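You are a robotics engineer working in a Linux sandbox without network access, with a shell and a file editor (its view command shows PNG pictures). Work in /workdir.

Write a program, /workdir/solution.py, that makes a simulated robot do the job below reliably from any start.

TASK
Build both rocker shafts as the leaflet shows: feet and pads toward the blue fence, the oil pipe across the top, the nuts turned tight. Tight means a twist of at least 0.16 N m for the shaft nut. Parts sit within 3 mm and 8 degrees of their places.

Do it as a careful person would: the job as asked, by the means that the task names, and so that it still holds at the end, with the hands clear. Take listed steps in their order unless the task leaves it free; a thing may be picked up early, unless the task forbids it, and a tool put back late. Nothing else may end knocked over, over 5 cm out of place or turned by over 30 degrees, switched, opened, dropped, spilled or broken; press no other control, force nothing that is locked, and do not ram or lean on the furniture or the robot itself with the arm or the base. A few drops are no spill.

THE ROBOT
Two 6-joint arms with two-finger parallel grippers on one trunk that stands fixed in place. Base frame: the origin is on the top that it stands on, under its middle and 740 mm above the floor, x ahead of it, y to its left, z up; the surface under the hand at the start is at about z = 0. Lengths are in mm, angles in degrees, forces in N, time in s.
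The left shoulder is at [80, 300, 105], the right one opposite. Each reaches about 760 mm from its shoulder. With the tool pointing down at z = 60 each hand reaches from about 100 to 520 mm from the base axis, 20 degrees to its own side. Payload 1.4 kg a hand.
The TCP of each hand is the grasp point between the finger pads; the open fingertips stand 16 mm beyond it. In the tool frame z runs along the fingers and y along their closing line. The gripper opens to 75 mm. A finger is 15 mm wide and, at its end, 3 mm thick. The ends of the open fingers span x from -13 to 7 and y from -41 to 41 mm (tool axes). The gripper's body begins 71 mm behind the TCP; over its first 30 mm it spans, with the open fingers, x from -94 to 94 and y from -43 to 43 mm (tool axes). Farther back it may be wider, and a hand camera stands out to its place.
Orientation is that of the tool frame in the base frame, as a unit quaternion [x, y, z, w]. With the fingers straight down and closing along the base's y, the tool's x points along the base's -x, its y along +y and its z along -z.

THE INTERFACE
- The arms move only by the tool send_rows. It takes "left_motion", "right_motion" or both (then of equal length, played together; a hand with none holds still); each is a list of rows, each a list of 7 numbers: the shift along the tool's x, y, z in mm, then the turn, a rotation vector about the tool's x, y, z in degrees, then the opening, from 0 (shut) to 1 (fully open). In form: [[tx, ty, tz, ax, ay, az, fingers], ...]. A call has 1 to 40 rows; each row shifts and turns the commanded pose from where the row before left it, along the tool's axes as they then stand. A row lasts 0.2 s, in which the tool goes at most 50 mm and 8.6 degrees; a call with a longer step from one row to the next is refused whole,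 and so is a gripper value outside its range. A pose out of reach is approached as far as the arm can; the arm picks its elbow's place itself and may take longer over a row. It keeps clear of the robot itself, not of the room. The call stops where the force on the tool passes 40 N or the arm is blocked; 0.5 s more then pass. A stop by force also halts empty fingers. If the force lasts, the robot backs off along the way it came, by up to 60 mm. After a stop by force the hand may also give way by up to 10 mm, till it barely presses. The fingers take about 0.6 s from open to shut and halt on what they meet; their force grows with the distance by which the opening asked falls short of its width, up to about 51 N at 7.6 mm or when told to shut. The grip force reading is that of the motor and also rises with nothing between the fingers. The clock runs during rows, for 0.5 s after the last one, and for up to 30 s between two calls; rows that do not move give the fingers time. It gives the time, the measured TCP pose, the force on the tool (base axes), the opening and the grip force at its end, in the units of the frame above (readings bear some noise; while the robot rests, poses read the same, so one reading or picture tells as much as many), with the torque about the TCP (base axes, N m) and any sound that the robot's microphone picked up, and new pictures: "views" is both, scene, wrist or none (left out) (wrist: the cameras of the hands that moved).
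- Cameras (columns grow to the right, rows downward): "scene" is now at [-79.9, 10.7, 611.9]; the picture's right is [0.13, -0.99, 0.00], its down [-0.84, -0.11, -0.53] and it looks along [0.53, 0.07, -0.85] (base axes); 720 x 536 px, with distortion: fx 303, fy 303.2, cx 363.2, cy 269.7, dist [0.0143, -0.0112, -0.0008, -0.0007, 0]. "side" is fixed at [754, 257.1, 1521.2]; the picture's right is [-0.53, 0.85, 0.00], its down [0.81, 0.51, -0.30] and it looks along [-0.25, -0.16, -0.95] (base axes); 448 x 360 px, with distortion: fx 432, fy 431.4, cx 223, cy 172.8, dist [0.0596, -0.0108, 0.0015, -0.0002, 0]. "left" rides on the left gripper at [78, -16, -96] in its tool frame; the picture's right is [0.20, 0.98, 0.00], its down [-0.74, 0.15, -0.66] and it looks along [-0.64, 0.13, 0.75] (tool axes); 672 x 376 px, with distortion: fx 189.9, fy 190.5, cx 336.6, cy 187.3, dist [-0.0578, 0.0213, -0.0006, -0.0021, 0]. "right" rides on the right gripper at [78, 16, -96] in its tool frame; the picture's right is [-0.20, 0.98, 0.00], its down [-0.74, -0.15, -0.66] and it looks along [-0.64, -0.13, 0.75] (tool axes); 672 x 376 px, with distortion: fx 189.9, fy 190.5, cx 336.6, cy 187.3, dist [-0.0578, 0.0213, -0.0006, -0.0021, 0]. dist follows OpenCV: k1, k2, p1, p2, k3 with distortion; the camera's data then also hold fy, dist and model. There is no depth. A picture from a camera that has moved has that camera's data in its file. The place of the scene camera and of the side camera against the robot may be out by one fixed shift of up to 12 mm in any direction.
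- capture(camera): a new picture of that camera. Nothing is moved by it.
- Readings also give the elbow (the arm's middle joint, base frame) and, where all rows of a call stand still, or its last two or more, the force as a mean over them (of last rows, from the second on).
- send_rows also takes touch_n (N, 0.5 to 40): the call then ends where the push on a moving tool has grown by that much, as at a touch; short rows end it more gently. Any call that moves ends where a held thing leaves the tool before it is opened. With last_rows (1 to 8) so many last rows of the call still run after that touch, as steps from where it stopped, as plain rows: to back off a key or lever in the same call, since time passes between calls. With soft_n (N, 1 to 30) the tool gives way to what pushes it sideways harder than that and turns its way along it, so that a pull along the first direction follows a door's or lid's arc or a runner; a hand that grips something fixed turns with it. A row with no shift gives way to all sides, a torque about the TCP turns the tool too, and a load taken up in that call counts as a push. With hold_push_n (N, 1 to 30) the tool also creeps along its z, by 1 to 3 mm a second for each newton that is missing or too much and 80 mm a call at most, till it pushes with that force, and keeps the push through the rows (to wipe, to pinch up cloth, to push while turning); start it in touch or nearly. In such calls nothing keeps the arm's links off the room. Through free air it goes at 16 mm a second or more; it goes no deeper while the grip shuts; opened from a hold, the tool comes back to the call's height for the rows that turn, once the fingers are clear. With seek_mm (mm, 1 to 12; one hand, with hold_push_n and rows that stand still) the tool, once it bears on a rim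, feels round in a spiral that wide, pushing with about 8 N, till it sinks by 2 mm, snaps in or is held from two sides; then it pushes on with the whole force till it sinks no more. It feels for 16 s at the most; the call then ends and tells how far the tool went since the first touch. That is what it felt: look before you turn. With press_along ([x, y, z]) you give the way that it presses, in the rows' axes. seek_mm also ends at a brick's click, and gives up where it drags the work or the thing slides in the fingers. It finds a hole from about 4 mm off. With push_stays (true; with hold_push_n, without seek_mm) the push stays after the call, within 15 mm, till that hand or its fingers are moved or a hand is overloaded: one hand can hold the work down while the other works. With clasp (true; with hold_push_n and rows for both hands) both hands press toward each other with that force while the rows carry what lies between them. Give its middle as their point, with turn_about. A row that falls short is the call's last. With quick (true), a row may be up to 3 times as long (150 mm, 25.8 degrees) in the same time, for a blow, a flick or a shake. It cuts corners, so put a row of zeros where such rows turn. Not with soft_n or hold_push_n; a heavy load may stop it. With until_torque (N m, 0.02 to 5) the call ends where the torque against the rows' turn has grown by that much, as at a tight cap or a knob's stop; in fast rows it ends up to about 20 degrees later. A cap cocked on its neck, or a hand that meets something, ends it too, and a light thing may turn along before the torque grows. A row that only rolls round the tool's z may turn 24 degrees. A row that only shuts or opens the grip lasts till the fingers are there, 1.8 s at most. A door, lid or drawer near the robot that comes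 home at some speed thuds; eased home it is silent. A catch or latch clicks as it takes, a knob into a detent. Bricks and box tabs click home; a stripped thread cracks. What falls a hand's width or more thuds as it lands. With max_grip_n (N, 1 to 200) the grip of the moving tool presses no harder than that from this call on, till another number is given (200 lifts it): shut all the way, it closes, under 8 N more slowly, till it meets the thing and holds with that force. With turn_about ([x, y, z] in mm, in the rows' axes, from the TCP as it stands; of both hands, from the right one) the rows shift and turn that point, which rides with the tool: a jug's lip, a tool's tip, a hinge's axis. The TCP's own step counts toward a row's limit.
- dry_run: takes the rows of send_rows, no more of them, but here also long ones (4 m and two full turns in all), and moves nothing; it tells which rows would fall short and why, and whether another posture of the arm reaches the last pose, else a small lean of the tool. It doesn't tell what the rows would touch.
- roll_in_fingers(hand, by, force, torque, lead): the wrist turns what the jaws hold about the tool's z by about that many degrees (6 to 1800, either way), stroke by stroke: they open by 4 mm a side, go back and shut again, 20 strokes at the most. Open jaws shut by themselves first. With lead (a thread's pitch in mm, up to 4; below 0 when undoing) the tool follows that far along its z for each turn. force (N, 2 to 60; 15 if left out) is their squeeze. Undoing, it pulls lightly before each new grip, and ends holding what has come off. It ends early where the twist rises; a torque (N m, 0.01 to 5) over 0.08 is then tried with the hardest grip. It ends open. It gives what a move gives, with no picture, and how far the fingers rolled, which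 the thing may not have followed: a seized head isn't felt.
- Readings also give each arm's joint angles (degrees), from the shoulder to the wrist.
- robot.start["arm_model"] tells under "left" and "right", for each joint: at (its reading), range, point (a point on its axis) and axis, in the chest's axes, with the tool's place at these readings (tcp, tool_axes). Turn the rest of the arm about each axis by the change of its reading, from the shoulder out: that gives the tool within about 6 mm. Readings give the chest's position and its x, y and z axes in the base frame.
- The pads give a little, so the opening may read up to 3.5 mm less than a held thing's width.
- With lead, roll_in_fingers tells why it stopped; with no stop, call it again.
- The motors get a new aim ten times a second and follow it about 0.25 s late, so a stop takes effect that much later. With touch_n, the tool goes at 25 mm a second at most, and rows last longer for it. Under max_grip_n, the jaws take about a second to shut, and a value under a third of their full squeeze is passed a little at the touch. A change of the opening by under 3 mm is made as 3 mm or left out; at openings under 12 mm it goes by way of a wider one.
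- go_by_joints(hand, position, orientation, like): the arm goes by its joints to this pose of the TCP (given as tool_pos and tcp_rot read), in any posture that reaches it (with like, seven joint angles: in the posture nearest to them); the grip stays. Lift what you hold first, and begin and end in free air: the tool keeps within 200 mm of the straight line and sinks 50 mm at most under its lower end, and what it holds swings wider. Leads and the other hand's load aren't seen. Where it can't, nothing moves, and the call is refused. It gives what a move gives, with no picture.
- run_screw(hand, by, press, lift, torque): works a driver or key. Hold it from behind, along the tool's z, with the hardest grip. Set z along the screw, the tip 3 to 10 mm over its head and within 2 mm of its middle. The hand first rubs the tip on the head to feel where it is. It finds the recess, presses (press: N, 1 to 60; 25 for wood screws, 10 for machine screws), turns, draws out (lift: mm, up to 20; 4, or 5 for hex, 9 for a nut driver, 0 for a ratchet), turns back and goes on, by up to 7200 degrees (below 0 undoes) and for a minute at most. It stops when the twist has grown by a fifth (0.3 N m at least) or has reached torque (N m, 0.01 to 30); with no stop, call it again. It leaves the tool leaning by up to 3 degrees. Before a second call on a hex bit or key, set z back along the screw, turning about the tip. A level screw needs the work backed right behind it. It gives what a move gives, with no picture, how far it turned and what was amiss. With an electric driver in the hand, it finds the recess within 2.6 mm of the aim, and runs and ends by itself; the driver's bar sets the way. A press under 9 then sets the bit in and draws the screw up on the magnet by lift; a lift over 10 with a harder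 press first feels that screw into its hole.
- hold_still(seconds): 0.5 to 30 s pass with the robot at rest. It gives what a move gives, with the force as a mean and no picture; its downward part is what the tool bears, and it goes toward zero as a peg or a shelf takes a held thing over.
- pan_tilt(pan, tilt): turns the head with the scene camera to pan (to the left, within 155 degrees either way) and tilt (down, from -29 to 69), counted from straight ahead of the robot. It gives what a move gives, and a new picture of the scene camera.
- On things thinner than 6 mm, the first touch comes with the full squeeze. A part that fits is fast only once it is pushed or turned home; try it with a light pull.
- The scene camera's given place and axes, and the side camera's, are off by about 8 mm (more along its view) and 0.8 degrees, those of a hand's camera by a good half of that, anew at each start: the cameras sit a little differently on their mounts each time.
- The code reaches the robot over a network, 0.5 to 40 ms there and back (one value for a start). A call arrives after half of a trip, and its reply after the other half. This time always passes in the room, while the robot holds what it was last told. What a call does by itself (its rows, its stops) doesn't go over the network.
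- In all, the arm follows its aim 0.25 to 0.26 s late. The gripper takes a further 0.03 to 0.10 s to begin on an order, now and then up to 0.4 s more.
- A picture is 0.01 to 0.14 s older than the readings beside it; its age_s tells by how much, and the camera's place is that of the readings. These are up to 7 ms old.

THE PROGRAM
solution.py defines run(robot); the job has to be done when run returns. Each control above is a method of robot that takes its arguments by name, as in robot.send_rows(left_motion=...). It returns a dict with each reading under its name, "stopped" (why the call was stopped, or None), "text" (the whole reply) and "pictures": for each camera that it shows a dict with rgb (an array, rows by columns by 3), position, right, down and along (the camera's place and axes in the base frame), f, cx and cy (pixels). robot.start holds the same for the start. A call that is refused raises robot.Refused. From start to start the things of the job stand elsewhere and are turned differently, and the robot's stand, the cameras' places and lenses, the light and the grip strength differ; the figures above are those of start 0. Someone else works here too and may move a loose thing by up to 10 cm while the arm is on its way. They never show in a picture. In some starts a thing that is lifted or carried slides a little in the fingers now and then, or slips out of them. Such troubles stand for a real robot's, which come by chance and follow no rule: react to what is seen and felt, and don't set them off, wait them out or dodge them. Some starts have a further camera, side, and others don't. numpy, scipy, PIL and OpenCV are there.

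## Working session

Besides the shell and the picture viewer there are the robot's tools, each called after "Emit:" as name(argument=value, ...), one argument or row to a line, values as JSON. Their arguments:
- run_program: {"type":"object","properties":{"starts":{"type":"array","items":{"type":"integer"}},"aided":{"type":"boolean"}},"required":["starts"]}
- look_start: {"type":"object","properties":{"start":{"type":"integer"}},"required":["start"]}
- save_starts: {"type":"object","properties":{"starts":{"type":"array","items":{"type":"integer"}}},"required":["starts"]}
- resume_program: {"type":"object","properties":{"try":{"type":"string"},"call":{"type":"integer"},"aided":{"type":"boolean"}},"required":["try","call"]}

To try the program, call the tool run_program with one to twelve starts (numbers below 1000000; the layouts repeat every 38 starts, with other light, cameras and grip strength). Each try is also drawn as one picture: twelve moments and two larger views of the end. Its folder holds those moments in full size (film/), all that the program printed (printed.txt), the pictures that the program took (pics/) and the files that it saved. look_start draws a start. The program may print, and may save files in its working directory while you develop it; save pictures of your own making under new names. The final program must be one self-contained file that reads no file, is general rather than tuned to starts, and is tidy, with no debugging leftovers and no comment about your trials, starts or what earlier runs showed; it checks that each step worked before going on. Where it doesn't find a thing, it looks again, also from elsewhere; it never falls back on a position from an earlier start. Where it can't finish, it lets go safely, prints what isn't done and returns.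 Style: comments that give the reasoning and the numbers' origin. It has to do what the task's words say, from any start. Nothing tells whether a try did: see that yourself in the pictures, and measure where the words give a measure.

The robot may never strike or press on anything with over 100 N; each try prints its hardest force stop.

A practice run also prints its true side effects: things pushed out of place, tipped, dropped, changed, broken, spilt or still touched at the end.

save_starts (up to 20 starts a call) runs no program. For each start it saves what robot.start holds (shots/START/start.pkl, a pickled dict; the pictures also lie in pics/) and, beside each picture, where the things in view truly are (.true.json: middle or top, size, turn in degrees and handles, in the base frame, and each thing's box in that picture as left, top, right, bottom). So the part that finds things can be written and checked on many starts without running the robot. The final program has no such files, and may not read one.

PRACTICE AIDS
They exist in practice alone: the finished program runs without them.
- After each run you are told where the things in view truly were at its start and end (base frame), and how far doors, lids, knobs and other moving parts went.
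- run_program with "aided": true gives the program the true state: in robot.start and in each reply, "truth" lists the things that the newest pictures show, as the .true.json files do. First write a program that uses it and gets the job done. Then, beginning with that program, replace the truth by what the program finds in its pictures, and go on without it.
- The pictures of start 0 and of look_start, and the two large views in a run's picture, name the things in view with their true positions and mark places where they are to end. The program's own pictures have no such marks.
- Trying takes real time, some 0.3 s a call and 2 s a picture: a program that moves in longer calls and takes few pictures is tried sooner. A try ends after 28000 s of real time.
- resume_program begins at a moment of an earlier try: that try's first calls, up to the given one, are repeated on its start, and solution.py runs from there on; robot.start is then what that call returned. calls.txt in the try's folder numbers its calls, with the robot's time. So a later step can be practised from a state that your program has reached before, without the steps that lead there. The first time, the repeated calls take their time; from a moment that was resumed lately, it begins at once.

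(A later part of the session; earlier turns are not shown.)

```bash
cd /workdir; cat src/d_vision.py src/e_room.py
```

```text
# ----------------------------------------------------------------------------
# Pictures, and the fitting of shapes to their edges.
# ----------------------------------------------------------------------------
class View:
    """A picture. frame is the camera's pose as read; mask marks where the robot is in the way."""

    def __init__(self, picture):
        self.rgb = np.ascontiguousarray(picture["rgb"])
        self.focal = np.array([picture["f"], picture.get("fy", picture["f"])], float)
        self.centre = np.array([picture["cx"], picture["cy"]]) - 0.5   # from the first pixel's middle
        self.dist = np.array(picture.get("dist", np.zeros(5)), float)
        u, _, v = np.linalg.svd(np.array([picture[k] for k in ("right", "down", "along")]).T)
        self.frame = pose(u @ v, picture["position"])
        self.mask = np.ones(self.rgb.shape[:2], np.uint8)
        self.mask[2:-2, 2:-2] = 0
        # Logarithms make edges independent of the light's strength and colour. The channels are
        # brightness, red against green and blue against green; 25 damps the grain in the dark.
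        log = np.log(cv2.GaussianBlur(self.rgb.astype(np.float32), (0, 0), 0.6) + 25)
        self.tones = np.dstack([log.mean(2), 2 * (log[..., 0] - log[..., 1]),
                                1.5 * (log[..., 2] - log[..., 1])])
        self.slants = {}

    def pixels(self, points):
        """Where points of the camera's frame are in the picture."""
        depth = np.maximum(points[..., 2], 1e-3)
        x, y = points[..., 0] / depth, points[..., 1] / depth
        r = np.minimum(x * x + y * y, 6.0)
        k1, k2, p1, p2, k3 = self.dist
        gain = 1 + r * (k1 + r * (k2 + r * k3))
        bent = np.stack([x * gain + 2 * p1 * x * y + p2 * (r + 2 * x * x),
                         y * gain + p1 * (r + 2 * y * y) + 2 * p2 * x * y], -1)
        return np.clip(bent * self.focal + self.centre, -9000, 9000)

    def project(self, points):
        return self.pixels(place(inv(self.frame), points.reshape(-1, 3))).reshape(
            points.shape[:-1] + (2,))

    def on_level(self, pixels, z):
        """Where the rays through these pixels meet the height z."""
        matrix = np.array([[self.focal[0], 0, self.centre[0]],
                           [0, self.focal[1], self.centre[1]], [0, 0, 1]])
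        plane = cv2.undistortPoints(np.array(pixels, float).reshape(-1, 1, 2), matrix, self.dist)
        rays = np.c_[plane.reshape(-1, 2), np.ones(len(plane))] @ self.frame[:3, :3].T
        eye = self.frame[:3, 3]
        return eye + rays * (z - eye[2]) / np.minimum(rays[:, 2:], -1e-3)

    def shows(self, pixels):
        return sample(self.mask, pixels, cv2.INTER_NEAREST, 1) == 0

    def cover(self, points):
        """Mask the convex hull of points of the camera's frame."""
        points = points[points[:, 2] > 0.3 * norm(points, axis=1)]
        if len(points) > 2:
            hull = cv2.convexHull(np.round(self.pixels(points)).astype(np.int32))
            cv2.fillConvexPoly(self.mask, hull, 1)

    def cover_blocks(self, blocks):
        """Mask things that stand on the bench."""
        for x, y, cos, sin, half_x, half_y, radius, top in blocks:
            rim = circle(0, 0, radius + 1.5, 12)
            rim = (rim + np.sign(rim + 1e-6) * (half_x, half_y)) @ [[cos, sin], [-sin, cos]] + (x, y)
            self.cover(place(inv(self.frame), np.vstack(
                [np.c_[rim, np.full(12, z)] for z in np.linspace(0, top, 2 + int(top / 40))])))

    def cover_balls(self, balls):
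        corners = np.array(list(product((-0.7, 0.7), repeat=3)))
        for ball in balls:
            self.cover(place(inv(self.frame), ball[:3] + ball[3] * np.vstack([corners, np.eye(3), -np.eye(3)])))

    def cover_gripper(self, mount, gap):
        to_camera = inv(mount)
        for side in (-1, 1):
            outer, inner = finger_outline(side, gap)
            y = side * gap / 2
            rim = np.vstack([[(6, y + side * 28, -75), (6, y + side * 28, -52)], outer[::-1],
                             [(FINGER_FACE, y, 16)], inner, [(-90, y, -68), (0, y, -75)]])
            rim = np.round(self.pixels(place(to_camera, rim))).astype(np.int32)
            cv2.fillPoly(self.mask, [rim], 1)
            cv2.polylines(self.mask, [rim], True, 1, 3)
        self.cover(place(to_camera, np.array(list(product(
            np.linspace(-94, 8, 8), np.linspace(-68, 68, 9), (-64, -95, -125))))))

    def slant(self, blur):
        """The edges' direction as a doubled angle, of length near 1 on any clear edge."""
        if blur not in self.slants:
            gx = cv2.Sobel(self.tones, -1, 1, 0, scale=1 / 8)
            gy = cv2.Sobel(self.tones, -1, 0, 1, scale=1 / 8)
            xx, yy, xy = (gx * gx).sum(2), (gy * gy).sum(2), (gx * gy).sum(2)
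            field = np.dstack([xx - yy, 2 * xy]) / (xx + yy + 0.03 ** 2)[..., None]
            self.slants[blur] = cv2.GaussianBlur(field, (0, 0), blur)
        return self.slants[blur]

    def steps(self, pixels, normals, reach):
        """The three strongest edges along each normal: their offsets (px) and strengths."""
        s = np.arange(-reach - 1, reach + 1.01, 0.5)
        line = pixels[:, None] + s[:, None] * normals[:, None]
        beside = (normals[:, ::-1] * [-1, 1])[:, None]
        profile = sum(sample(self.tones, line + k * beside) for k in (-1, 0, 1)) / 3
        rise = norm(profile[:, 2:] - profile[:, :-2], axis=2)
        a, b, c = rise[:, :-2], rise[:, 1:-1], rise[:, 2:]
        peaks = np.where((b > a) & (b >= c), b, 0)
        offsets = s[2:-2] + 0.5 * np.clip(0.5 * (a - c) / np.minimum(a - 2 * b + c, -1e-6), -0.5, 0.5)
        best = np.argsort(-peaks, 1)[:, :3]
        return np.take_along_axis(offsets, best, 1), np.take_along_axis(peaks, best, 1)


def sample(image, pixels, how=cv2.INTER_LINEAR, outside=0):
    """The image's values at pixels[..., 2]."""
    points = np.asarray(pixels, np.float32).reshape(-1, 2)
    rows = np.zeros((len(points) // 1024 + 1, 1024, 2), np.float32)   # remap wants a 2-D block
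    rows.reshape(-1, 2)[:len(points)] = points
    values = cv2.remap(image, rows, None, how, borderValue=outside)
    return values.reshape((-1,) + image.shape[2:])[:len(points)].reshape(
        np.shape(pixels)[:-1] + image.shape[2:])


class Fit:
    """Fits a shape's pose in the camera's frame, frame_of(x), to the edges of a view.

    x has the prior mean 0 and the given covariance. blockers are (shape, pose) pairs, in the
    shape's own frame, that may hide its edges.
    """

    def __init__(self, view, shape, frame_of, covariance, blockers=()):
        self.view, self.shape, self.frame_of, self.blockers = view, shape, frame_of, blockers
        self.prior = np.diag(np.square(covariance)) if np.ndim(covariance) == 1 else covariance
        self.x = np.zeros(len(self.prior))
        self.support, self.count, self.information = 0.0, 0, 0 * self.prior
        self.matches = (np.zeros((0, 2)), np.zeros(0))

    def visible(self, x):
        """The edge points in sight, their pixels and their normals in the picture."""
        frame = self.frame_of(x)
        eye = inv(frame)[:3, 3]
        points, tangents = self.shape.edges(eye)
        seen = place(frame, points)
        pixels = self.view.pixels(seen)
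        keep = (seen[:, 2] > 15) & self.view.shows(pixels)
        points, tangents, pixels = points[keep], tangents[keep], pixels[keep]
        keep = ~self.shape.hides(eye, points) & in_sight(eye, points, self.blockers, -0.7)
        run = self.view.pixels(place(frame, points + 0.1 * tangents)) - pixels
        run /= norm(run, axis=1)[:, None] + 1e-12
        return points[keep], pixels[keep], (run[:, ::-1] * [-1, 1])[keep]

    def search(self, rounds=((4, 3000, 1.2), (2.5, 1500, 0.5), (1.5, 1000, 0.2))):
        """Try poses drawn from the prior on blurred edges, ever closer round the best."""
        draw = np.random.default_rng(0)
        root = np.linalg.cholesky(self.prior)
        for blur, count, spread in rounds:
            points, _, normals = self.visible(self.x)
            if len(points) < 8:
                break
            points, normals = points[::len(points) // 150 + 1], normals[::len(points) // 150 + 1]
            doubled = np.c_[normals[:, 0] ** 2 - normals[:, 1] ** 2, 2 * normals.prod(1)]
            tries = self.x + spread * draw.normal(size=(count, len(self.x))) @ root.T
            tries[0] = self.x
            pixels = self.view.pixels(place(self.frame_of(tries), points))
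            score = (sample(self.view.slant(blur), pixels) * doubled).sum(2).mean(1)
            self.x = tries[score.argmax()]
        return self

    def refine(self, widths=(3, 2.2, 1.6, 1.2, 0.9, 0.7, 0.6, 0.6)):
        """Gauss-Newton steps; each point is drawn to the edges within a shrinking width (px)."""
        pull = inv(self.prior)
        for width in widths:
            points, pixels, normals = self.visible(self.x)
            self.count = len(points)
            if self.count < 8:
                self.support = 0.0
                break
            offsets, strengths = self.view.steps(pixels, normals, np.ceil(2.5 * width + 1))
            shares = np.minimum(strengths, 0.3) ** 2 * np.exp(-0.5 * (offsets / (1.5 * width)) ** 2)
            total = shares.sum(1)
            miss = (shares * offsets).sum(1) / (total + 1e-9)
            trust = total / (total + 0.008)
            moved = self.view.pixels(place(self.frame_of(self.x + 0.01 * np.eye(len(self.x))), points))
            slope = ((moved - pixels) * normals).sum(2).T / 0.01
            # Neighbouring points err alike, so each counts as if it were twice as far off.
            weights = trust / (2 * width) ** 2
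            self.information = slope.T @ (slope * weights[:, None])
            self.x = self.x + np.linalg.solve(self.information + pull,
                                              slope.T @ (weights * miss) - pull @ self.x)
            self.support, self.matches = trust.mean(), (pixels, trust)
        return self

    def evidence(self):
        """About how many pixels of edge the pose explains, less those that it wrongly expects."""
        pixels, trust = self.matches
        crowd = np.exp(-0.5 * (norm(pixels[:, None] - pixels, axis=2) / 1.2) ** 2).sum(1)
        return ((trust - 0.4) / crowd).sum()

    def covariance(self):
        return inv(self.information + inv(self.prior))


def nominal_mount(hand):
    """The hand camera's pose in the tool frame, as the readings have it."""
    s = -SIDE[hand]
    u, _, v = np.linalg.svd([[-0.2026 * s, -0.7388, -0.6427], [0.9793, -0.1527 * s, -0.133 * s],
                             [0, -0.6563, 0.7545]])
    return pose(u @ v, (78, 16.3 * s, -96.9))


def fit_mount(view, hand, gap):
    """Where the camera truly sits on the hand, from the outline of the open fingers."""
    nominal = nominal_mount(hand)
    fit = Fit(view, finger_shape(gap), lambda x: inv(nominal @ nudge(x)),
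              [2.8, 2.8, 6, 0.25, 0.25, 0.25]).search().refine()
    return nominal @ nudge(fit.x), fit.support


def colour_classes(view):
    """Masks of the bench's green, the fence's blue and what is dark."""
    bright, red, blue = np.moveaxis(cv2.GaussianBlur(view.tones, (0, 0), 1.0), -1, 0)
    greenish = (red < -0.2) & (blue < 0.05)
    level = [np.median(c[greenish]) if greenish.any() else 0 for c in (bright, red, blue)]
    is_blue = (blue - level[2] > 0.25) & (red - level[1] < 0.1)
    is_green = (np.abs(red - level[1]) < 0.2) & (np.abs(blue - level[2]) < 0.15)
    is_dark = (bright < level[0] - 0.35) & (red - level[1] > 0.2)
    return is_green, is_blue, is_dark


def find_fixture(view):
    """From a head camera picture: how well the fixture's edges are met, its pose, and the camera's error."""
    green, blue, dark = colour_classes(view)
    count, labels, stats, middles = cv2.connectedComponentsWithStats(blue.astype(np.uint8))
    # Probes: blue on the fence's face, dark on the plate before it, green round the plate.
    probes = [(blue, [(x, 31, z) for x in (-125, -110, -30, -10, 10, 30, 95, 111)
                      for z in (40, 70, 100, 125, 141)]),
              (dark, [(x, y, 10) for x in (-128, -105, -25, 0, 25, 105) for y in (-38, -15, 15)]),
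              (green, [(x, -55, 0) for x in range(-130, 131, 26)]
               + [(x, y, 0) for x in (-148, 138) for y in (-40, -15, 10)]
               + [(x, 36, 165) for x in range(-120, 111, 30)])]
    best = (0.0, None)
    for k in np.argsort(-stats[1:, cv2.CC_STAT_AREA])[:4] + 1:
        near = view.on_level([middles[k]], 80)[0]
        if stats[k, cv2.CC_STAT_AREA] < 150 or norm(near[:2]) > 1000:
            continue
        x, y, yaw = [g.ravel() for g in np.meshgrid(
            np.arange(-100, 101, 8.0), np.arange(-100, 101, 8.0), np.arange(-180, 1, 5.0))]
        frames = flat(near[0] + x, near[1] + y, 0, yaw)
        score = sum(sample(cv2.GaussianBlur(mask.astype(np.float32), (0, 0), 1.5),
                           view.project(place(frames, np.array(points, float)))).mean(1)
                    for mask, points in probes)
        if score.max() > best[0]:
            best = (score.max(), frames[score.argmax()])
    if best[0] < 1.5:
        return 0.0, None, None
    # Free: the fixture's x, y and yaw, and the camera's own error (8 mm, 0.8 degrees).
    fit = Fit(view, fixture_shape(), lambda x: inv(view.frame @ nudge(x[..., 3:])) @ best[1]
              @ flat(x[..., 0], x[..., 1], 0, x[..., 2]), [10, 10, 4, 5, 5, 9, 0.5, 0.5, 0.5])
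    fit.search(((2, 3000, 0.7), (1.2, 2000, 0.3))).refine((1.5, 1.2, 1, 0.8, 0.7, 0.6, 0.6))
    return fit.support, best[1] @ flat(*fit.x[:2], 0, fit.x[2]), nudge(fit.x[3:])


# ----------------------------------------------------------------------------
# The room: what the arms must keep clear of, and ways through it.
# ----------------------------------------------------------------------------
def block(frame, x0, x1, y0, y1, top, radius=0.0):
    """Something that stands on the bench: a rectangle of the frame, widened by radius."""
    x, y, _ = place(frame, np.array([[(x0 + x1) / 2, (y0 + y1) / 2, 0]]))[0]
    yaw = np.radians(yaw_of(frame))
    return (x, y, np.cos(yaw), np.sin(yaw), (x1 - x0) / 2, (y1 - y0) / 2, radius, top)


def post(x, y, radius, top):
    return (x, y, 1.0, 0.0, 0.0, 0.0, radius, top)


def block_gaps(blocks, balls):
    """The distance from the nearest block for each of balls[..., (x, y, z, radius)]."""
    x, y, z, size = (np.ascontiguousarray(balls[..., k], np.float32) for k in range(4))
    gaps = np.full(x.shape, 99.0, np.float32)
    if not x.size:
        return gaps
    low, high, lowest = [(v - size).min() for v in (x, y)], [(v + size).max() for v in (x, y)], (z - size).min()
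    for bx, by, cos, sin, half_x, half_y, radius, top in np.array(blocks, np.float32):
        reach = half_x + half_y + radius + 40
        if lowest > top + 40 or not (low[0] - reach < bx < high[0] + reach
                                     and low[1] - reach < by < high[1] + reach):
            continue
        u = np.abs((x - bx) * cos + (y - by) * sin) - half_x
        v = np.abs((y - by) * cos - (x - bx) * sin) - half_y
        side = np.hypot(np.maximum(u, 0), np.maximum(v, 0)) + np.minimum(np.maximum(u, v), 0) - radius
        above = z - top
        gaps = np.minimum(gaps, np.hypot(np.maximum(side, 0), np.maximum(above, 0))
                          + np.minimum(np.maximum(side, above), 0) - size)
    return gaps


def finger_balls(gap):
    """Both fingers as small balls (x, y, z, radius) along their edges, in the tool frame."""
    balls = []
    for z in (14.5, 8, 1, -7, -16, -25, -34, -43, -52, -61, -70):
        thick = np.interp(-z, [*-FINGER_Z, 52], [*FINGER_THICK, 28]) - 1.5
        back = np.interp(-z, [*-FINGER_Z, 70], [*FINGER_BACK, -90]) + 1.5
        face = FINGER_FACE - 1
        section = [(face, thick), (back, 1.5 + 0.05 * (16 - z))]
        if z < 5:
            section += [(face, 1.5), ((face + back) / 2, 0.5 * thick + 2)]
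        if z < -20:
            section += [(face, thick / 2), (0.75 * face + 0.25 * back, 0.75 * thick + 1),
                        (0.25 * face + 0.75 * back, 0.25 * thick + 3)]
        balls += [(x, side * (gap / 2 + y), z, 1.5) for x, y in section for side in (-1, 1)]
    return np.array(balls)


def body_balls(hand):
    """The gripper's body (x from -94 to 8, y within 43, from z = -71 back), camera and wrist."""
    camera = nominal_mount(hand)[:3, 3]
    balls = [(x, y, -84, 14) for x in (-80, -61, -43, -24, -6) for y in (-30, -10, 10, 30)]
    balls += [(-44.5, 0, z, r) for z, r in ((-122, 48), (-150, 38), (-175, 38))]
    balls += [(*camera, 21)] + [(x, camera[1] * x / 78, -108, 13) for x in (18, 38, 58)]
    return np.array(balls, float)


def carried(frames, balls):
    """Balls of a frame (or of a stack of frames) in the frame above it."""
    at = place(frames, balls[..., :3])
    return np.concatenate([at, np.broadcast_to(balls[..., 3:], at.shape[:-1] + (1,))], -1)


def arm_balls(chain, q):
    """The gripper's body, then the links, in the arm's own frame."""
    shoulder, elbow, wrist, pivot, tool, _ = chain.links(q)
    # The motor of the wrist's yaw stands out along that joint's axis.
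    motor = pivot + 80 / WRIST * np.cross(pivot - wrist, turn(2, q[:, 0])[..., 1])
    arm = [np.c_[a + t * (b - a), np.full(len(a), r)] for a, b, r, shares in (
        (shoulder, elbow, 45, (0.25, 0.5, 0.75, 1)), (elbow, wrist, 42, (0.25, 0.5, 0.75, 1)),
        (wrist, pivot, 38, (0.5, 1)), (pivot, motor, 36, (0.6, 1))) for t in shares]
    return np.concatenate([carried(tool, body_balls(chain.hand)), np.stack(arm, 1)], 1)


def segment_gaps(a, b, balls):
    """The distances of balls[n, m] from the segments a[n] to b[n]."""
    along, offset = (b - a)[:, None], balls[..., :3] - a[:, None]
    share = np.clip((offset * along).sum(-1) / (along ** 2).sum(-1), 0, 1)
    return norm(offset - share[..., None] * along, axis=-1) - balls[..., 3]


MAST = [post(0, 0, 35, 700), post(0, 0, 50, 75)]
TRUNK = MAST + [post(*base[:2], 48, 140) for base in BASE.values()]
# The robot won't let a hand come as near to its own base as it could; these bounds are dry_run's.
KEEP_OUT = {hand: [post(*base[:2], 64, 140), block(pose(at=base), -25, 25, -85, 85, 70, 15)]
            for hand, base in BASE.items()}


class Room:
    """Blocks on the bench. big(balls) tells the distance from the large things round it, and
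    setbacks are the (hand, pose) pairs from which something has gone wrong."""

    def __init__(self, blocks, big=None, setbacks=()):
        self.blocks, self.big, self.setbacks = list(blocks), big, setbacks

    def dislike(self, chain, tools):
        """What is taken off the mark of poses within about 30 mm and 20 degrees of a setback."""
        offs = [six(inv(tool) @ tools) / (30, 30, 30, 20, 20, 20)
                for hand, tool in self.setbacks if hand == chain.hand]
        return sum(8 * np.exp(-(off ** 2).sum(-1)) for off in offs)

    def gaps(self, balls, bench=True):
        gaps = block_gaps(self.blocks, balls)
        if self.big is not None:
            gaps = np.minimum(gaps, self.big(balls))
        return np.minimum(gaps, balls[..., 2] - balls[..., 3]) if bench else gaps

    def bulk(self, chain, q):
        """How far the gripper's body and the arm keep from the room and from the robot."""
        shoulder, elbow, *_, base = chain.links(q)
        every = arm_balls(chain, q)
        body = every[:, :len(body_balls(chain.hand))]
        other = post(*BASE[OTHER[chain.hand]][:2], 75, 450)     # it is parked, upright
        own = np.minimum(block_gaps(KEEP_OUT[chain.hand], body), segment_gaps(shoulder, elbow, body) - 50)
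        return np.minimum(np.minimum(self.gaps(carried(base, every)),
                                     block_gaps(MAST + [other], every)).min(1), own.min(1))

    def tips(self, chain, tool, balls, bench=True):
        """How far the fingers, or what they hold, keep from the room and from the robot."""
        balls = carried(tool, balls)
        own = carried(inv(chain.links(np.zeros(6))[-1]), balls)
        return np.minimum(self.gaps(balls, bench), block_gaps(TRUNK + KEEP_OUT[chain.hand], own)).min(-1)

    def clearance(self, chain, q, balls):
        return np.minimum(self.bulk(chain, q), self.tips(chain, chain.tool(q), balls))


def joint_line(a, b, step):
    steps = int(norm((b - a) * JOINT_TRAVEL) / step) + 1
    return a + (b - a) * np.arange(steps + 1)[:, None] / steps


def find_way(room, chain, start, goal, balls, margin=22.0):
    """Joint postures from start to goal with clear straight joint moves between them, or None.

    Near an end that is itself closer than the margin, the way need only open out from it.
    """
    ends = np.array([start, goal])
    end_gaps = room.clearance(chain, ends, balls)

    def clear(a, b):
        line = joint_line(a, b, 12)
        apart = norm((line[:, None] - ends) * JOINT_TRAVEL, axis=2)
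        need = np.minimum((end_gaps - 1 + 0.12 * np.maximum(apart - 15, 0)).min(1), margin)
        return leeway(line).min() > min(0, leeway(ends).min() - 1) and all(
            (room.clearance(chain, line[part], balls) >= need[part]).all()
            for part in (slice(1, None, 4), slice(None)))

    if clear(start, goal):
        return [start, goal]
    # Stops on the way: the ends raised and drawn in, and postures scattered round the direct line.
    draw = np.random.default_rng(0)
    stops = [q + (0, -back, back - lift - fold, fold, 0, 0) for q in (start, (start + goal) / 2, goal)
             for back in (0, 12, 28) for lift in (0, 10, 22, 38) for fold in (0, -15)]
    stops += [np.r_[q[0], bent, q[4:]] for q in np.linspace(start, goal, 6)
              for bent in ((-12, 85, 75), (5, 60, 70), (20, 45, 55))]
    stops += list(start + draw.random((160, 1)) * (goal - start) + (0, -12, -5, -5, 0, 0)
                  + draw.normal(size=(160, 6)) * (22, 20, 20, 18, 15, 25))
    stops = np.clip(stops, JOINT_LOW + (3, 45, 28, 3, 3, 3), JOINT_HIGH - 3)
    stops = stops[(room.clearance(chain, stops, balls) > margin + 4) & (leeway(stops) > 2)]
    nodes = np.vstack([ends, stops])
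    lengths = norm((nodes[:, None] - nodes) * JOINT_TRAVEL, axis=2)
    lengths = 20 + lengths + lengths ** 2 / 300     # short legs are the likelier to be clear
    checked = set()
    for _ in range(1500):   # the shortest way so far is checked, and blocked legs are struck out
        total, before = dijkstra(lengths, indices=0, return_predecessors=True)
        if not np.isfinite(total[1]):
            break
        way = [1]
        while way[-1]:
            way.append(before[way[-1]])
        blocked = [leg for leg in zip(way, way[1:]) if leg not in checked and not clear(*nodes[list(leg)])]
        checked.update(zip(way, way[1:]))
        for leg in blocked:
            lengths[leg] = lengths[leg[::-1]] = np.inf
        if not blocked:
            stops, way = list(nodes[way]), [start]
            while len(stops) > 1:   # stops that aren't needed are left out
                k = next((k for k in range(len(stops) - 2) if clear(way[-1], stops[k])), len(stops) - 2)
                way.append(stops[k])
                stops = stops[:k + 1]
            return way
    return None


def fixture_blocks(fixture):
    """The plate, the fence with the ribs behind it (as steps) and the blocks under the shafts."""
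    x0, x1, y0, y1, _, top = FENCE
    return ([block(fixture, *PLATE[:4], 16), block(fixture, x0, x1, y0, y1, top)]
            + [block(fixture, x0, x1, y0, y, z) for y, z in ((46, 125), (57, 92), (68, 58))]
            + [block(fixture, x + BLOCK[0], x + BLOCK[1], *BLOCK[2:4], SEAT_Z) for x in SHAFT_X])


def shaft_blocks(fixture, x):
    return [block(fixture, x, x, 0, 0, SHOULDER_Z, SHAFT_RADIUS),
            block(fixture, x, x, 0, 0, STUD_TOP, STUD_RADIUS + 1)]
```

```bash
cd /workdir; cat src/f_arm.py src/g_plan.py
```

```text
# ----------------------------------------------------------------------------
# One arm: moves that allow for its joints' friction, and pictures that correct its readings.
# ----------------------------------------------------------------------------
class Trouble(Exception):
    """A step didn't work out; the caller looks again and tries anew."""


FULL_GAP = 75.0
BACKLASH = np.array([0.2, 0.04, 0.03, 0.04, 0.05, 0.03])    # degrees each way, seen in pictures


class Arm:
    def __init__(self, robot, hand):
        self.robot, self.hand, self.chain = robot, hand, Chain(hand)
        self.sample_view = View(robot.start["pictures"][hand])
        self.mount, _ = fit_mount(self.sample_view, hand, robot.start[hand + "_finger_gap"])
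        self.sample_view.cover_gripper(self.mount, FULL_GAP)
        self.parking = np.array([100.0 * SIDE[hand], -10, 100, 85, 0, 0])   # upright and turned aside
        self.opening = FULL_GAP
        self.arrival = None     # the pose in free air from which the present close work began
        self.bound_for = None   # the posture for which it last set out
        self.play, self.motors = np.zeros(6), None
        self.read(robot.start)
        self.command = None     # the commanded joints; unknown at first and after a stop

    def read(self, reply):
        rot = Rotation.from_quat(reply[self.hand + "_tcp_rot"]).as_matrix()
        motors = inverse(self.hand, pose(rot, reply[self.hand + "_tool_pos"]))
        if self.motors is not None:
            self.play = np.clip(self.play + motors - self.motors, -BACKLASH, BACKLASH)
            self.chain.moved(norm((motors - self.motors) * JOINT_TRAVEL))
        self.motors, self.q = motors, motors - self.play
        self.gap = reply[self.hand + "_finger_gap"]
        self.force = np.array(reply[self.hand + "_wrist_force"])
        self.torque = np.array(reply[self.hand + "_wrist_torque"])

    @property
    def tool(self):
        return self.chain.tool(self.q)

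    def lag(self, q, way):
        """By how much the joints trail their command (degrees) when they have moved this way.

        It is friction, which grows with a joint's load, and a little sag; fitted to many stops.
        """
        levers = gravity_levers(self.hand, q)
        return (way * ([0.38, 0.45, 0.55, 0.62, 0.5, 0.65] + np.abs(levers) * [0, 0.95, 1.05, 0, 5, 0])
                - levers * [0, 0.35, 0.5, 2, 10, 0])

    def rest_command(self):
        """Rows count from the commanded pose, which can't be read: set it to where the arm is."""
        tool = forward(self.hand, np.clip(self.motors, JOINT_LOW + 1, JOINT_HIGH - 1))
        like = [*self.motors[:2], 0.0, *self.motors[2:]]
        self.command = inverse(self.hand, tool)
        try:
            self.read(self.robot.go_by_joints(
                hand=self.hand, position=tool[:3, 3].tolist(), like=[float(a) for a in like],
                orientation=Rotation.from_matrix(tool[:3, :3]).as_quat().tolist()))
        except self.robot.Refused:
            pass    # the command stays, and after a stop that is close to the arm's pose anyway

    def send(self, commands, **options):
        """One row for each set of commanded joints. Tells whether a stop asked for has ended it."""
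        commands = self.split(np.clip(commands, JOINT_LOW + 0.1, JOINT_HIGH - 0.1))
        poses = forward(self.hand, np.vstack([self.command, commands]))
        rows = np.c_[six(inv(poses[:-1]) @ poses[1:]), np.full(len(commands), self.opening / FULL_GAP)]
        for first in range(0, len(rows), 40):
            reply = self.robot.send_rows(**{self.hand + "_motion": rows[first:first + 40].tolist()},
                                         **options)
            self.read(reply)
            if reply["stopped"]:
                self.rest_command()
                if options.keys() & {"touch_n", "until_torque"}:
                    return True
                raise Trouble("the %s arm was stopped: %s" % (self.hand, reply["stopped"]))
            if "out of reach" in reply["text"]:
                self.rest_command()
                raise Trouble("the %s arm fell short" % self.hand)
        self.command = commands[-1]
        return False

    def follow(self, postures, stride, rest=3, **options):
        """Go through closely spaced postures at stride mm a row, easing in and out, and rest.

        Each joint's command leads by its lag. A joint that goes on the way it came keeps the lag
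        that it has, for the first degrees.
        """
        if self.command is None:
            self.rest_command()
        postures = np.vstack([self.q, postures])
        moves = six(inv(forward(self.hand, postures[:-1])) @ forward(self.hand, postures[1:]))
        # A row may turn 8.6 degrees and go 50 mm, so a degree counts like 6 mm.
        way = np.r_[0, np.cumsum(np.maximum(norm(moves[:, :3], axis=1), 6 * norm(moves[:, 3:], axis=1)))]
        count = int(way[-1] / stride) + 2
        speeds = np.minimum(1, np.minimum(np.arange(count) + 1, count - np.arange(count)) / 2.2)
        marks = np.cumsum(speeds) / speeds.sum() * way[-1]
        stations = np.array([np.interp(marks, way, joint) for joint in postures.T]).T
        lag = self.command - self.motors
        came = np.sign(lag) * (np.abs(lag) > 0.5 * np.abs(self.lag(self.q, np.sign(lag))))
        extra = np.clip(lag - self.lag(self.q, came), -0.5, 0.5)
        at, command, commands = self.q.copy(), self.command.copy(), []
        for station in stations:
            moving = np.abs(station - at) * JOINT_TRAVEL > 0.4
            going = np.sign(station - at)
            extra = extra * np.where(moving, (going == came) * np.exp(-np.abs(station - at) / 12), 1)
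            command = np.where(moving, station + going * BACKLASH + self.lag(station, going) + extra, command)
            at = np.where(moving, station, at)
            commands.append(command)
        return self.send(commands + [command] * rest, **options)

    def split(self, commands):
        """Halve the rows that are too long for the robot."""
        commands = np.vstack([self.command, commands])
        while True:
            poses = forward(self.hand, commands)
            moves = six(inv(poses[:-1]) @ poses[1:])
            long = np.flatnonzero((norm(moves[:, :3], axis=1) > 49) | (norm(moves[:, 3:], axis=1) > 8.5))
            if not len(long):
                return commands[1:]
            commands = np.insert(commands, long + 1, (commands[long] + commands[long + 1]) / 2, 0)

    def travel(self, goal, room, balls=None, stride=40):
        """Go to the posture goal by a clear way."""
        fingers, self.bound_for = finger_balls(self.gap), goal
        balls = fingers if balls is None else np.vstack([fingers, balls])
        for margin in (25, 12):
            way = find_way(room, self.chain, self.q, goal, balls, margin)
            if way is not None:
                return self.go_through(way[1:], stride)
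        raise Trouble("no clear way for the %s arm" % self.hand)

    def go_through(self, postures, stride=40):
        self.arrival = None
        self.follow(np.vstack([joint_line(a, b, 8)[1:] for a, b in zip([self.q, *postures], postures)]), stride)
        self.arrival = self.tool

    def back_out(self):
        """Leave close work the way it was begun, upward first."""
        if self.arrival is not None:
            self.glide(shifted(self.tool, (0, 0, max(0, self.arrival[2, 3] - self.tool[2, 3]))), self.arrival)

    def balls(self):
        """The gripper's body and the links, in the base frame."""
        return carried(self.chain.links(self.q)[-1], arm_balls(self.chain, self.q[None])[0])

    def glide(self, *tools, stride=8, **options):
        """Go through these true poses in straight lines."""
        poses = [self.tool]
        for tool in tools:
            poses += list(between(poses[-1], tool, int(norm(six(inv(poses[-1]) @ tool)) / 3) + 1))
        postures = self.chain.solve(np.array(poses[1:]))
        if leeway(postures).min() < min(-1.0, leeway(self.q) - 1):
            raise Trouble("the %s arm can't reach there" % self.hand)
        return self.follow(postures, stride, **options)

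    def settle(self, tool, within=1.5, tries=4):
        """Nudge the joints through their friction till the tool is at this pose. In free air only.

        The shoulder and the elbow stick and slip in jumps of 3 mm or so; what is left after them
        is taken out by the wrist, at the price of a slight tilt.
        """
        for _ in range(tries):
            off = tool[:3, 3] - self.tool[:3, 3]
            if norm(off * (1, 1, 0.6)) < within:
                break
            need = self.chain.solve(tool) - self.q
            need[:3] *= np.abs(need[:3]) > (0.25, 0.35, 0.35)
            slopes = (self.chain.tool(self.q + np.eye(6)) - self.tool)[:, :3, 3].T
            left, wrist = (off - slopes @ need) * (1, 1, 0.3), slopes[:, 3:5] * np.c_[[1, 1, 0.3]]
            need[3:5] += np.linalg.solve(wrist.T @ wrist + np.eye(2), wrist.T @ left)
            way = np.sign(need)
            # A joint that turns back is asked a little too little, so that it doesn't overshoot.
            lead = way * np.maximum((self.command - self.motors) * way, 0.8 * self.lag(self.q, way) * way)
            self.send([np.where(np.abs(need) * JOINT_TRAVEL > 0.35,
                                self.q + need + way * BACKLASH + lead,
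                                self.motors + 0.8 * (self.command - self.motors))] * 3)

    def grip(self, opening, **options):
        if self.command is None:
            self.rest_command()
        self.opening = opening
        self.send(np.array([self.command] * 2), **options)

    def look(self):
        """A picture of the hand camera, placed by what is known of the arm so far."""
        view = View(self.robot.capture(camera=self.hand)["pictures"][self.hand])
        view.cover_gripper(self.mount, self.gap)
        view.frame = self.tool @ self.mount
        return view

    def sight(self, view, shape, frame, free=(1e-3, 1e-3, 1e-3), blockers=(), search=None):
        """Fit a shape that lies at about frame, with this spread of x, y and yaw."""
        tool, prior = self.tool, np.zeros((9, 9))
        prior[:6, :6], prior[6:, 6:] = self.chain.doubt(self.q), np.diag(np.square(free))
        fit = Fit(view, shape, lambda x: inv(tool @ nudge(x[..., :6]) @ self.mount) @ frame
                  @ flat(x[..., 6], x[..., 7], 0, x[..., 8]), prior, blockers)
        if search:
            fit.search(search)
        return fit.refine()

    def learn(self, fit):
        """Correct the arm by a fit from sight; gives the shape's pose."""
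        self.chain.learn(self.q, fit.x[:6], fit.covariance()[:6, :6])
        fit.view.frame = self.tool @ self.mount
        return fit.view.frame @ fit.frame_of(fit.x)


# ----------------------------------------------------------------------------
# Choosing holds. A part stays level, so one hold has to do both where it lies and where it goes.
# ----------------------------------------------------------------------------
HOVER = 45.0        # the hand looks at a part from this far over its hold
OVER_STUD = STUD_TOP + 14
SPARE = 20.0        # the fingers open this much wider than the part to take it
LET_GO = 7.0        # and this much to let it go next to the fence
NUT_SPARE = 12.0    # and this much to swing round a nut's corners


def hover(tools):
    """Over these poses, and a little toward the hand: that keeps far ones within reach."""
    return shifted(tools, (0, 0, HOVER) - 15 * tools[..., :3, 2] * (1, 1, 0))


def comfort(chain, room, tools, gap):
    """A mark for each of the tool's poses: -inf where it is out of reach or too near something."""
    q = chain.solve(tools)
    marks = np.minimum(leeway(q), 14) / 2
    good = marks > 1
    marks[~good] = -np.inf
    if good.any():
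        bulk = room.bulk(chain, q[good])
        tips = room.tips(chain, tools[good], finger_balls(gap), bench=False)
        marks[good] += np.where((bulk > 5) & (tips > 1.5),
                                np.minimum(bulk, 25) / 2.5 + np.minimum(tips, 8), -np.inf)
        marks[good] -= room.dislike(chain, tools[good])
    return marks


def bench_marks(chain, room, kind, frames, wanted=None):
    """marks[frame, turn, hold]: how well the hand takes the part there, or sets it down."""
    frames = frames[:, None] @ flat(0, 0, 0, kind.turns)
    marks = np.full(frames.shape[:2] + (len(kind.holds),), -np.inf)
    for k in np.flatnonzero(np.isfinite(wanted)) if wanted is not None else range(len(kind.holds)):
        hold = kind.holds[k]
        tools = hold.at(frames.reshape(-1, 4, 4))
        low = comfort(chain, room, tools, hold.width + SPARE)
        good = np.isfinite(low)
        low[good] = np.minimum(low[good], comfort(chain, room, hover(tools[good]), hold.width + SPARE))
        marks[..., k] = low.reshape(frames.shape[:2]) - hold.awkward
    return marks


def shaft_marks(chain, room, kind, seat):
    """marks[turn, hold] for putting a part on its seat, and how far over it the hand must let go.

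    The fence and the shaft's top keep the gripper from the lower seats; the part slides the rest.
    """
    heights = np.r_[np.arange(OVER_STUD - seat[2, 3], 0, -4.0), 0]
    marks = np.full((len(kind.turns), len(kind.holds)), -np.inf)
    drops = np.zeros(marks.shape)
    for (i, yaw), (k, hold) in product(enumerate(kind.turns), enumerate(kind.holds)):
        tools = seat @ flat(0, 0, heights, yaw) @ hold.tool
        reach = leeway(chain.solve(tools)).min() if hold.pitch >= 20 else 0
        if reach < 3:
            continue
        clear = np.isfinite(comfort(chain, room, tools, hold.width + LET_GO))
        last = np.argmin(np.r_[clear, False]) - 1
        # The part must be well on the shaft by then; the pipe and the nuts go all the way.
        if last >= 0 and heights[last] <= max(0, SHOULDER_Z - 25 - seat[2, 3]):
            drops[i, k] = heights[last]
            # A steep hand sees the part and the stud from above, not edge on.
            marks[i, k] = (min(reach, 12) - 0.25 * heights[last] - 0.3 * hold.pitch
                           - room.dislike(chain, tools[0]))
    return marks, drops


def best_of(marks):
    """The highest mark and its indices."""
    return (marks.max(), *np.unravel_index(marks.argmax(), marks.shape))


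def widest_swing(chain, room, seat):
    """The hold on a nut that can turn it farthest in one stroke: its mark, the hold and the headings."""
    headings = np.arange(-60, 241, 5.0)
    best = (-np.inf, None, None)
    for hold in NUT.holds[1:]:
        marks = np.min([comfort(chain, room, seat @ flat(0, 0, z, headings) @ hold.tool, hold.width + NUT_SPARE)
                        for z in (0, 12, OVER_STUD - seat[2, 3])], 0)
        for count in (23, 21, 13, 11):      # strokes of 110, 100, 60 or 50 degrees
            spans = np.lib.stride_tricks.sliding_window_view(marks, count).min(1)
            mark = spans.max() + 0.6 * count - 0.2 * hold.pitch
            if mark > best[0]:
                best = (mark, hold, headings[[spans.argmax() + count - 1, spans.argmax()]])
    return best
```

```bash
cd /workdir; cat src/h_find.py
```

```text
# ----------------------------------------------------------------------------
# Finding the loose parts. The bench is green, and so are the parts' sides, which mirror it; but
# their top faces are grey, black or brass, so these stand out in red against green.
# ----------------------------------------------------------------------------
FOUND = 0.5     # the share of a shape's edges that a picture shows where the thing is there
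CELL = 2.0      # mm; the bench is searched in a view from straight above, with cells of this size
MAP_STEP = 10.0
BOX_TOP = 105.0     # the boxes on the bench are about 80 mm high
BENCH = np.stack(np.meshgrid(np.arange(-40, 901, MAP_STEP), np.arange(-800, 801, MAP_STEP), [0.0]), -1)[:, :, 0]


class Part:
    """trust tells how well it was seen; from 1 on there is no doubt of its kind and pose."""

    def __init__(self, kind, frame, trust=0.0):
        self.kind, self.frame, self.trust = kind, frame, trust

    def outline(self):
        """Its discs: x, y and radius."""
        return np.c_[place(self.frame, self.kind.discs[:, :3] * (1, 1, 0))[:, :2], self.kind.discs[:, 2]]

    def overlaps(self, other):
        a, b = self.outline()[:, None], other.outline()
        return (norm(a[..., :2] - b[:, :2], axis=2) < a[..., 2] + b[:, 2] - 5).any()


def templates(kind):
    """For each yaw: weights that add up the top face and take off a band round it.

    The band counts more than the face, so that the edge of a large grey thing scores nothing.
    """
    reach = np.ceil(((norm(kind.discs[:, :2], axis=1) + kind.discs[:, 2]).max() + 6) / CELL) * CELL
    steps = np.arange(-reach, reach + 0.1, CELL)
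    grid = np.stack(np.meshgrid(steps, steps, [kind.height - 3.0]), -1).reshape(-1, 3)
    out = {}
    for yaw in np.arange(0, kind.period or 1, 4 if kind is PIPE else 10):
        points = grid @ turn(2, yaw)
        outside = np.min([(points @ planes[:, :3].T - planes[:, 3])[:, :-2].max(1)
                          for planes in kind.shape.solids], 0)
        face = (outside < -0.3) & (np.min([norm(points[:, :2] - (x, 0), axis=1) - r
                                           for x, r in kind.bores], 0) > 0.3)
        band = (outside > 1.2) & (outside < 5.5)
        out[yaw] = (face / face.sum() - 1.25 * band / band.sum()).reshape(len(steps), -1).astype(np.float32)
    return out


TEMPLATES = {kind: templates(kind) for kind in KINDS}


def against_bench(view):
    """A picture's brightness and redness over those of the bench."""
    green = (view.tones[..., 1] < -0.2) & (view.tones[..., 2] < 0.05) & (view.mask == 0)
    level = np.median(view.tones[green], 0) if green.any() else np.zeros(3)
    return view.tones - level.astype(np.float32)


def pixel_size(eye, focal, points):
    """How many mm a pixel covers on level faces at these points, the slant taken in."""
    far = norm(points - eye, axis=-1)
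    return far / focal * np.sqrt(far / np.maximum(eye[..., 2] - points[..., 2], 1))


def colour_doubt(part, view, tones, shown=True):
    """By how much the colours speak against a part. The bounds are those of some 700 sightings."""
    kind = part.kind
    pixels = view.project(place(part.frame, kind.face))
    shown = view.shows(pixels) & shown
    if shown.sum() < 4:
        return 0.25
    bright, _, blue = np.median(sample(tones, pixels[shown]), 0)
    doubt = 4 * max(0, blue + 0.1 if kind in (WASHER, PIPE) else -0.02 - blue)       # brass or steel
    low, high = {PEDESTAL: (-0.1, 1), INLET: (-0.2, 1), EXHAUST: (-2, -0.3), SLEEVE: (-2, 0),
                 NUT: (-0.4, 1)}.get(kind, (-2, 1))
    if kind is WASHER and part.frame[2, 3] < SEAT_Z:    # the blue of the rack shows through it
        hole = view.project(place(part.frame, np.c_[circle(0, 0, 4), np.full(16, 2)]))
        doubt += 0.3 * ((np.median(sample(tones, hole)[:, 2]) > 0.03) != (part.frame[2, 3] > RACK_Z / 2))
    return doubt + 0.7 * max(0, low - bright, bright - high)


def judge(view, tones, kind, frame, contrast):
    """Fit a part's edges from about this pose, and tell how far it can be trusted."""
    camera = inv(view.frame) @ frame
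    fit = Fit(view, kind.shape, lambda x: camera @ flat(x[..., 0], x[..., 1], 0, x[..., 2]),
              [2.5, 2.5, 6 if kind.period else 1e-3]).refine((1.5, 1.0, 0.7, 0.6))
    part = Part(kind, frame @ flat(*fit.x[:2], 0, fit.x[2]))
    # What is seen with its surroundings cut off may be a piece of something larger.
    around = np.vstack([np.c_[circle(x, y, radius + 6, 8), np.full(8, top)] for x, y, radius, top in kind.discs])
    whole = view.shows(view.project(place(part.frame, around))).mean()
    blur = pixel_size(view.frame[:3, 3], view.focal[0], frame[:3, 3])
    match = fit.support + 0.5 * contrast - colour_doubt(part, view, tones) - (1 - whole)
    part.features = (match, contrast, fit.support, colour_doubt(part, view, tones), whole, blur)
    if fit.support > FOUND and match > 0.7:
        # Coarse pictures flatter a fit, and a small ring also fits the hub of a large part.
        part.trust = (match + 0.3 - 0.2 * max(blur, 1.2) + 0.08 * (len(kind.discs) > 1)
                      + 0.25 * (kind is PIPE))
    return part


def find_parts(view, coarsest):
    """The parts that a picture shows at a pixel size up to coarsest."""
    tones = against_bench(view)
    grey, brass = (np.clip((tones[..., 1] - low) / span, 0, 1) for low, span in ((0.08, 0.26), (0.2, 0.35)))
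    eye = view.frame[:3, 3]
    near = BENCH[view.shows(view.project(BENCH)) & (pixel_size(eye, view.focal[0], BENCH) < coarsest)]
    if not len(near):
        return []
    xs, ys = (np.arange(near[:, k].min() - 60, near[:, k].max() + 60, CELL) for k in (0, 1))
    found = []
    for kind, z in [(kind, 0) for kind in KINDS] + [(WASHER, RACK_Z)]:
        grid = np.stack(np.meshgrid(xs, ys, [z + kind.height - 1.0]), -1)[:, :, 0]
        pixels = view.project(grid)
        shown = view.shows(pixels)
        above = np.where(shown, sample(brass if kind in (WASHER, PIPE) else grey, pixels), 0.2)
        scores = np.array([cv2.filter2D(above.astype(np.float32), -1, t) for t in TEMPLATES[kind].values()])
        best = scores.max(0) * (shown & (pixel_size(eye, view.focal[0], grid) < coarsest))
        peaks = np.argwhere((best > 0.27) & (best == cv2.dilate(best, np.ones((9, 9)))))
        for i, j in sorted(map(tuple, peaks), key=lambda at: -best[at])[:24]:
            frame = flat(xs[j], ys[i], z, list(TEMPLATES[kind])[scores[:, i, j].argmax()])
            if colour_doubt(Part(kind, frame), view, tones) < 0.45:
                # Seen from afar, a rocker's two ends look much alike.
                found += [judge(view, tones, kind, frame @ flat(0, 0, 0, yaw), best[i, j])
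                          for yaw in {INLET: (0, 180), EXHAUST: (0, 180), NUT: (0, 30)}.get(kind, (0,))]
    return without_doubles([part for part in found if part.trust > 0])


def without_doubles(parts):
    kept = []
    for part in sorted(parts, key=lambda part: -part.trust):
        if not any(part.overlaps(other) for other in kept):
            kept.append(part)
    return kept


class Bench:
    """The loose parts, and maps of the bench: what is bare, what stands on it, and (unseen) the
    chance that the pictures so far would have missed a part."""

    def __init__(self, fixture):
        self.parts = []
        self.unseen = np.ones(BENCH.shape[:2], np.float32)
        self.bare, self.taken, self.card = np.zeros((3,) + self.unseen.shape, bool)
        self.behind = place(inv(fixture), BENCH)[..., 1] > PLATE[3] + 30
        self.to_large = self.to_tall = np.full(self.unseen.shape, 999, np.float32)

    def take_in(self, view, coarsest):
        """Bring the parts and the maps up to date with a picture in which all else is masked."""
        eye = view.frame[:3, 3]
        found = [part for part in find_parts(view, coarsest)
                 if self.look_up(self.to_large, part.frame[:3, 3]) > 0]
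        note("  found", *["%s(%d,%d)%.2f" % (p.kind.name[:3], *p.frame[:2, 3], p.trust) for p in found], parts=(view, found))
        for part in self.parts:     # what should show and doesn't, loses trust
            points = place(part.frame, part.kind.balls[:, :3])
            if (view.shows(view.project(points)).all()
                    and pixel_size(eye, view.focal[0], points).max() < 0.8 * coarsest
                    and not any(new.kind is part.kind and new.overlaps(part) for new in found)):
                part.trust -= 0.35
        self.parts = without_doubles(found + [part for part in self.parts if part.trust > 0.3])
        blur = pixel_size(eye, view.focal[0], BENCH)
        shown = view.shows(view.project(BENCH + (0, 0, 10))) & (blur < coarsest)
        inside = cv2.erode(shown.astype(np.uint8), np.ones((5, 5))) > 0
        self.unseen *= np.where(inside, np.clip(0.1 * blur ** 1.5, 0.1, 0.8), 1)

    def map_things(self, view):
        """Note from a head camera picture what is bare and where large things stand (the leaflet,
        boxes, the back rail). With no depth, all that they hide counts as theirs."""
        pixels = view.project(BENCH)
        _, red, blue = np.moveaxis(sample(cv2.blur(against_bench(view), (3, 3)), pixels), -1, 0)
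        shown = view.shows(pixels)
        self.bare |= shown & (red < 0.15) & (np.abs(blue) < 0.12)
        self.taken |= shown & (red > 0.24)
        self.card |= shown & (red > 0.6) & (blue < -0.12)

        def wider_than(cells, count):
            return cv2.morphologyEx(cells.astype(np.uint8), cv2.MORPH_OPEN, np.ones((count, count)))

        large = wider_than(self.taken & ~self.bare & self.behind, 5)
        # The cardboard boxes are low; the widening takes in their labels.
        tall = wider_than(large > cv2.dilate(wider_than(self.card, 3), np.ones((9, 9))), 5)
        self.to_large, self.to_tall = (MAP_STEP * (cv2.distanceTransform(1 - cells, cv2.DIST_L2, 5) - 0.5)
                                       for cells in (large, tall))

    def look_up(self, chart, points):
        return sample(chart, (points[..., :2] - BENCH[0, 0, :2]) / MAP_STEP, outside=999)

    def big(self, balls):
        """How far these balls keep from the large things."""
        return np.minimum(np.maximum(self.look_up(self.to_large, balls), balls[..., 2] - BOX_TOP),
                          self.look_up(self.to_tall, balls)) - balls[..., 3]

    def is_bare(self, balls):
        bare = cv2.medianBlur(self.bare.astype(np.uint8), 3)
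        return MAP_STEP * self.look_up(cv2.distanceTransform(bare, cv2.DIST_L2, 5), balls) > balls[..., 3] + 10


def lookouts(arm, room, points, sizes, weights, blockers, clearance=28):
    """Clear postures from which the arm's camera shows these balls, and how well it shows each.

    The arm's present posture is the first of them.
    """
    draw = np.random.default_rng(int(arm.q.sum() * 100) % 1000)
    count = 20000
    around = points[draw.choice(len(points), count, p=weights / weights.sum())]
    q = arm.chain.solve(pose(attitude(draw.uniform(-180, 180, count), draw.uniform(0, 50, count)),
                             around + draw.uniform((-220, -220, 20), (220, 220, 230), (count, 3))))
    q = np.vstack([arm.q, q[leeway(q) > 5][:3000]])
    cameras = arm.chain.tool(q) @ arm.mount
    seen = place(inv(cameras), points)
    margin = sample(cv2.distanceTransform(1 - arm.sample_view.mask, cv2.DIST_L2, 3), arm.sample_view.pixels(seen))
    focal = arm.sample_view.focal[0]
    blur = pixel_size(cameras[:, None, :3, 3], focal, points)
    # Near the picture's rim things are drawn larger, by their depth rather than their distance.
    quality = (seen[..., 2] > 70) * (margin * seen[..., 2] > sizes * focal) * np.clip(2.4 - blur, 0, 1.5)
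    best = np.argsort(-(quality @ weights)[1:])[:500] + 1
    best = np.r_[0, best[room.clearance(arm.chain, q[best], finger_balls(FULL_GAP)) > clearance][:120]]
    for k in best:
        shown = quality[k] > 0
        quality[k, shown] *= in_sight(cameras[k, :3, 3], points[shown], blockers)
    return q[best], quality[best]
```

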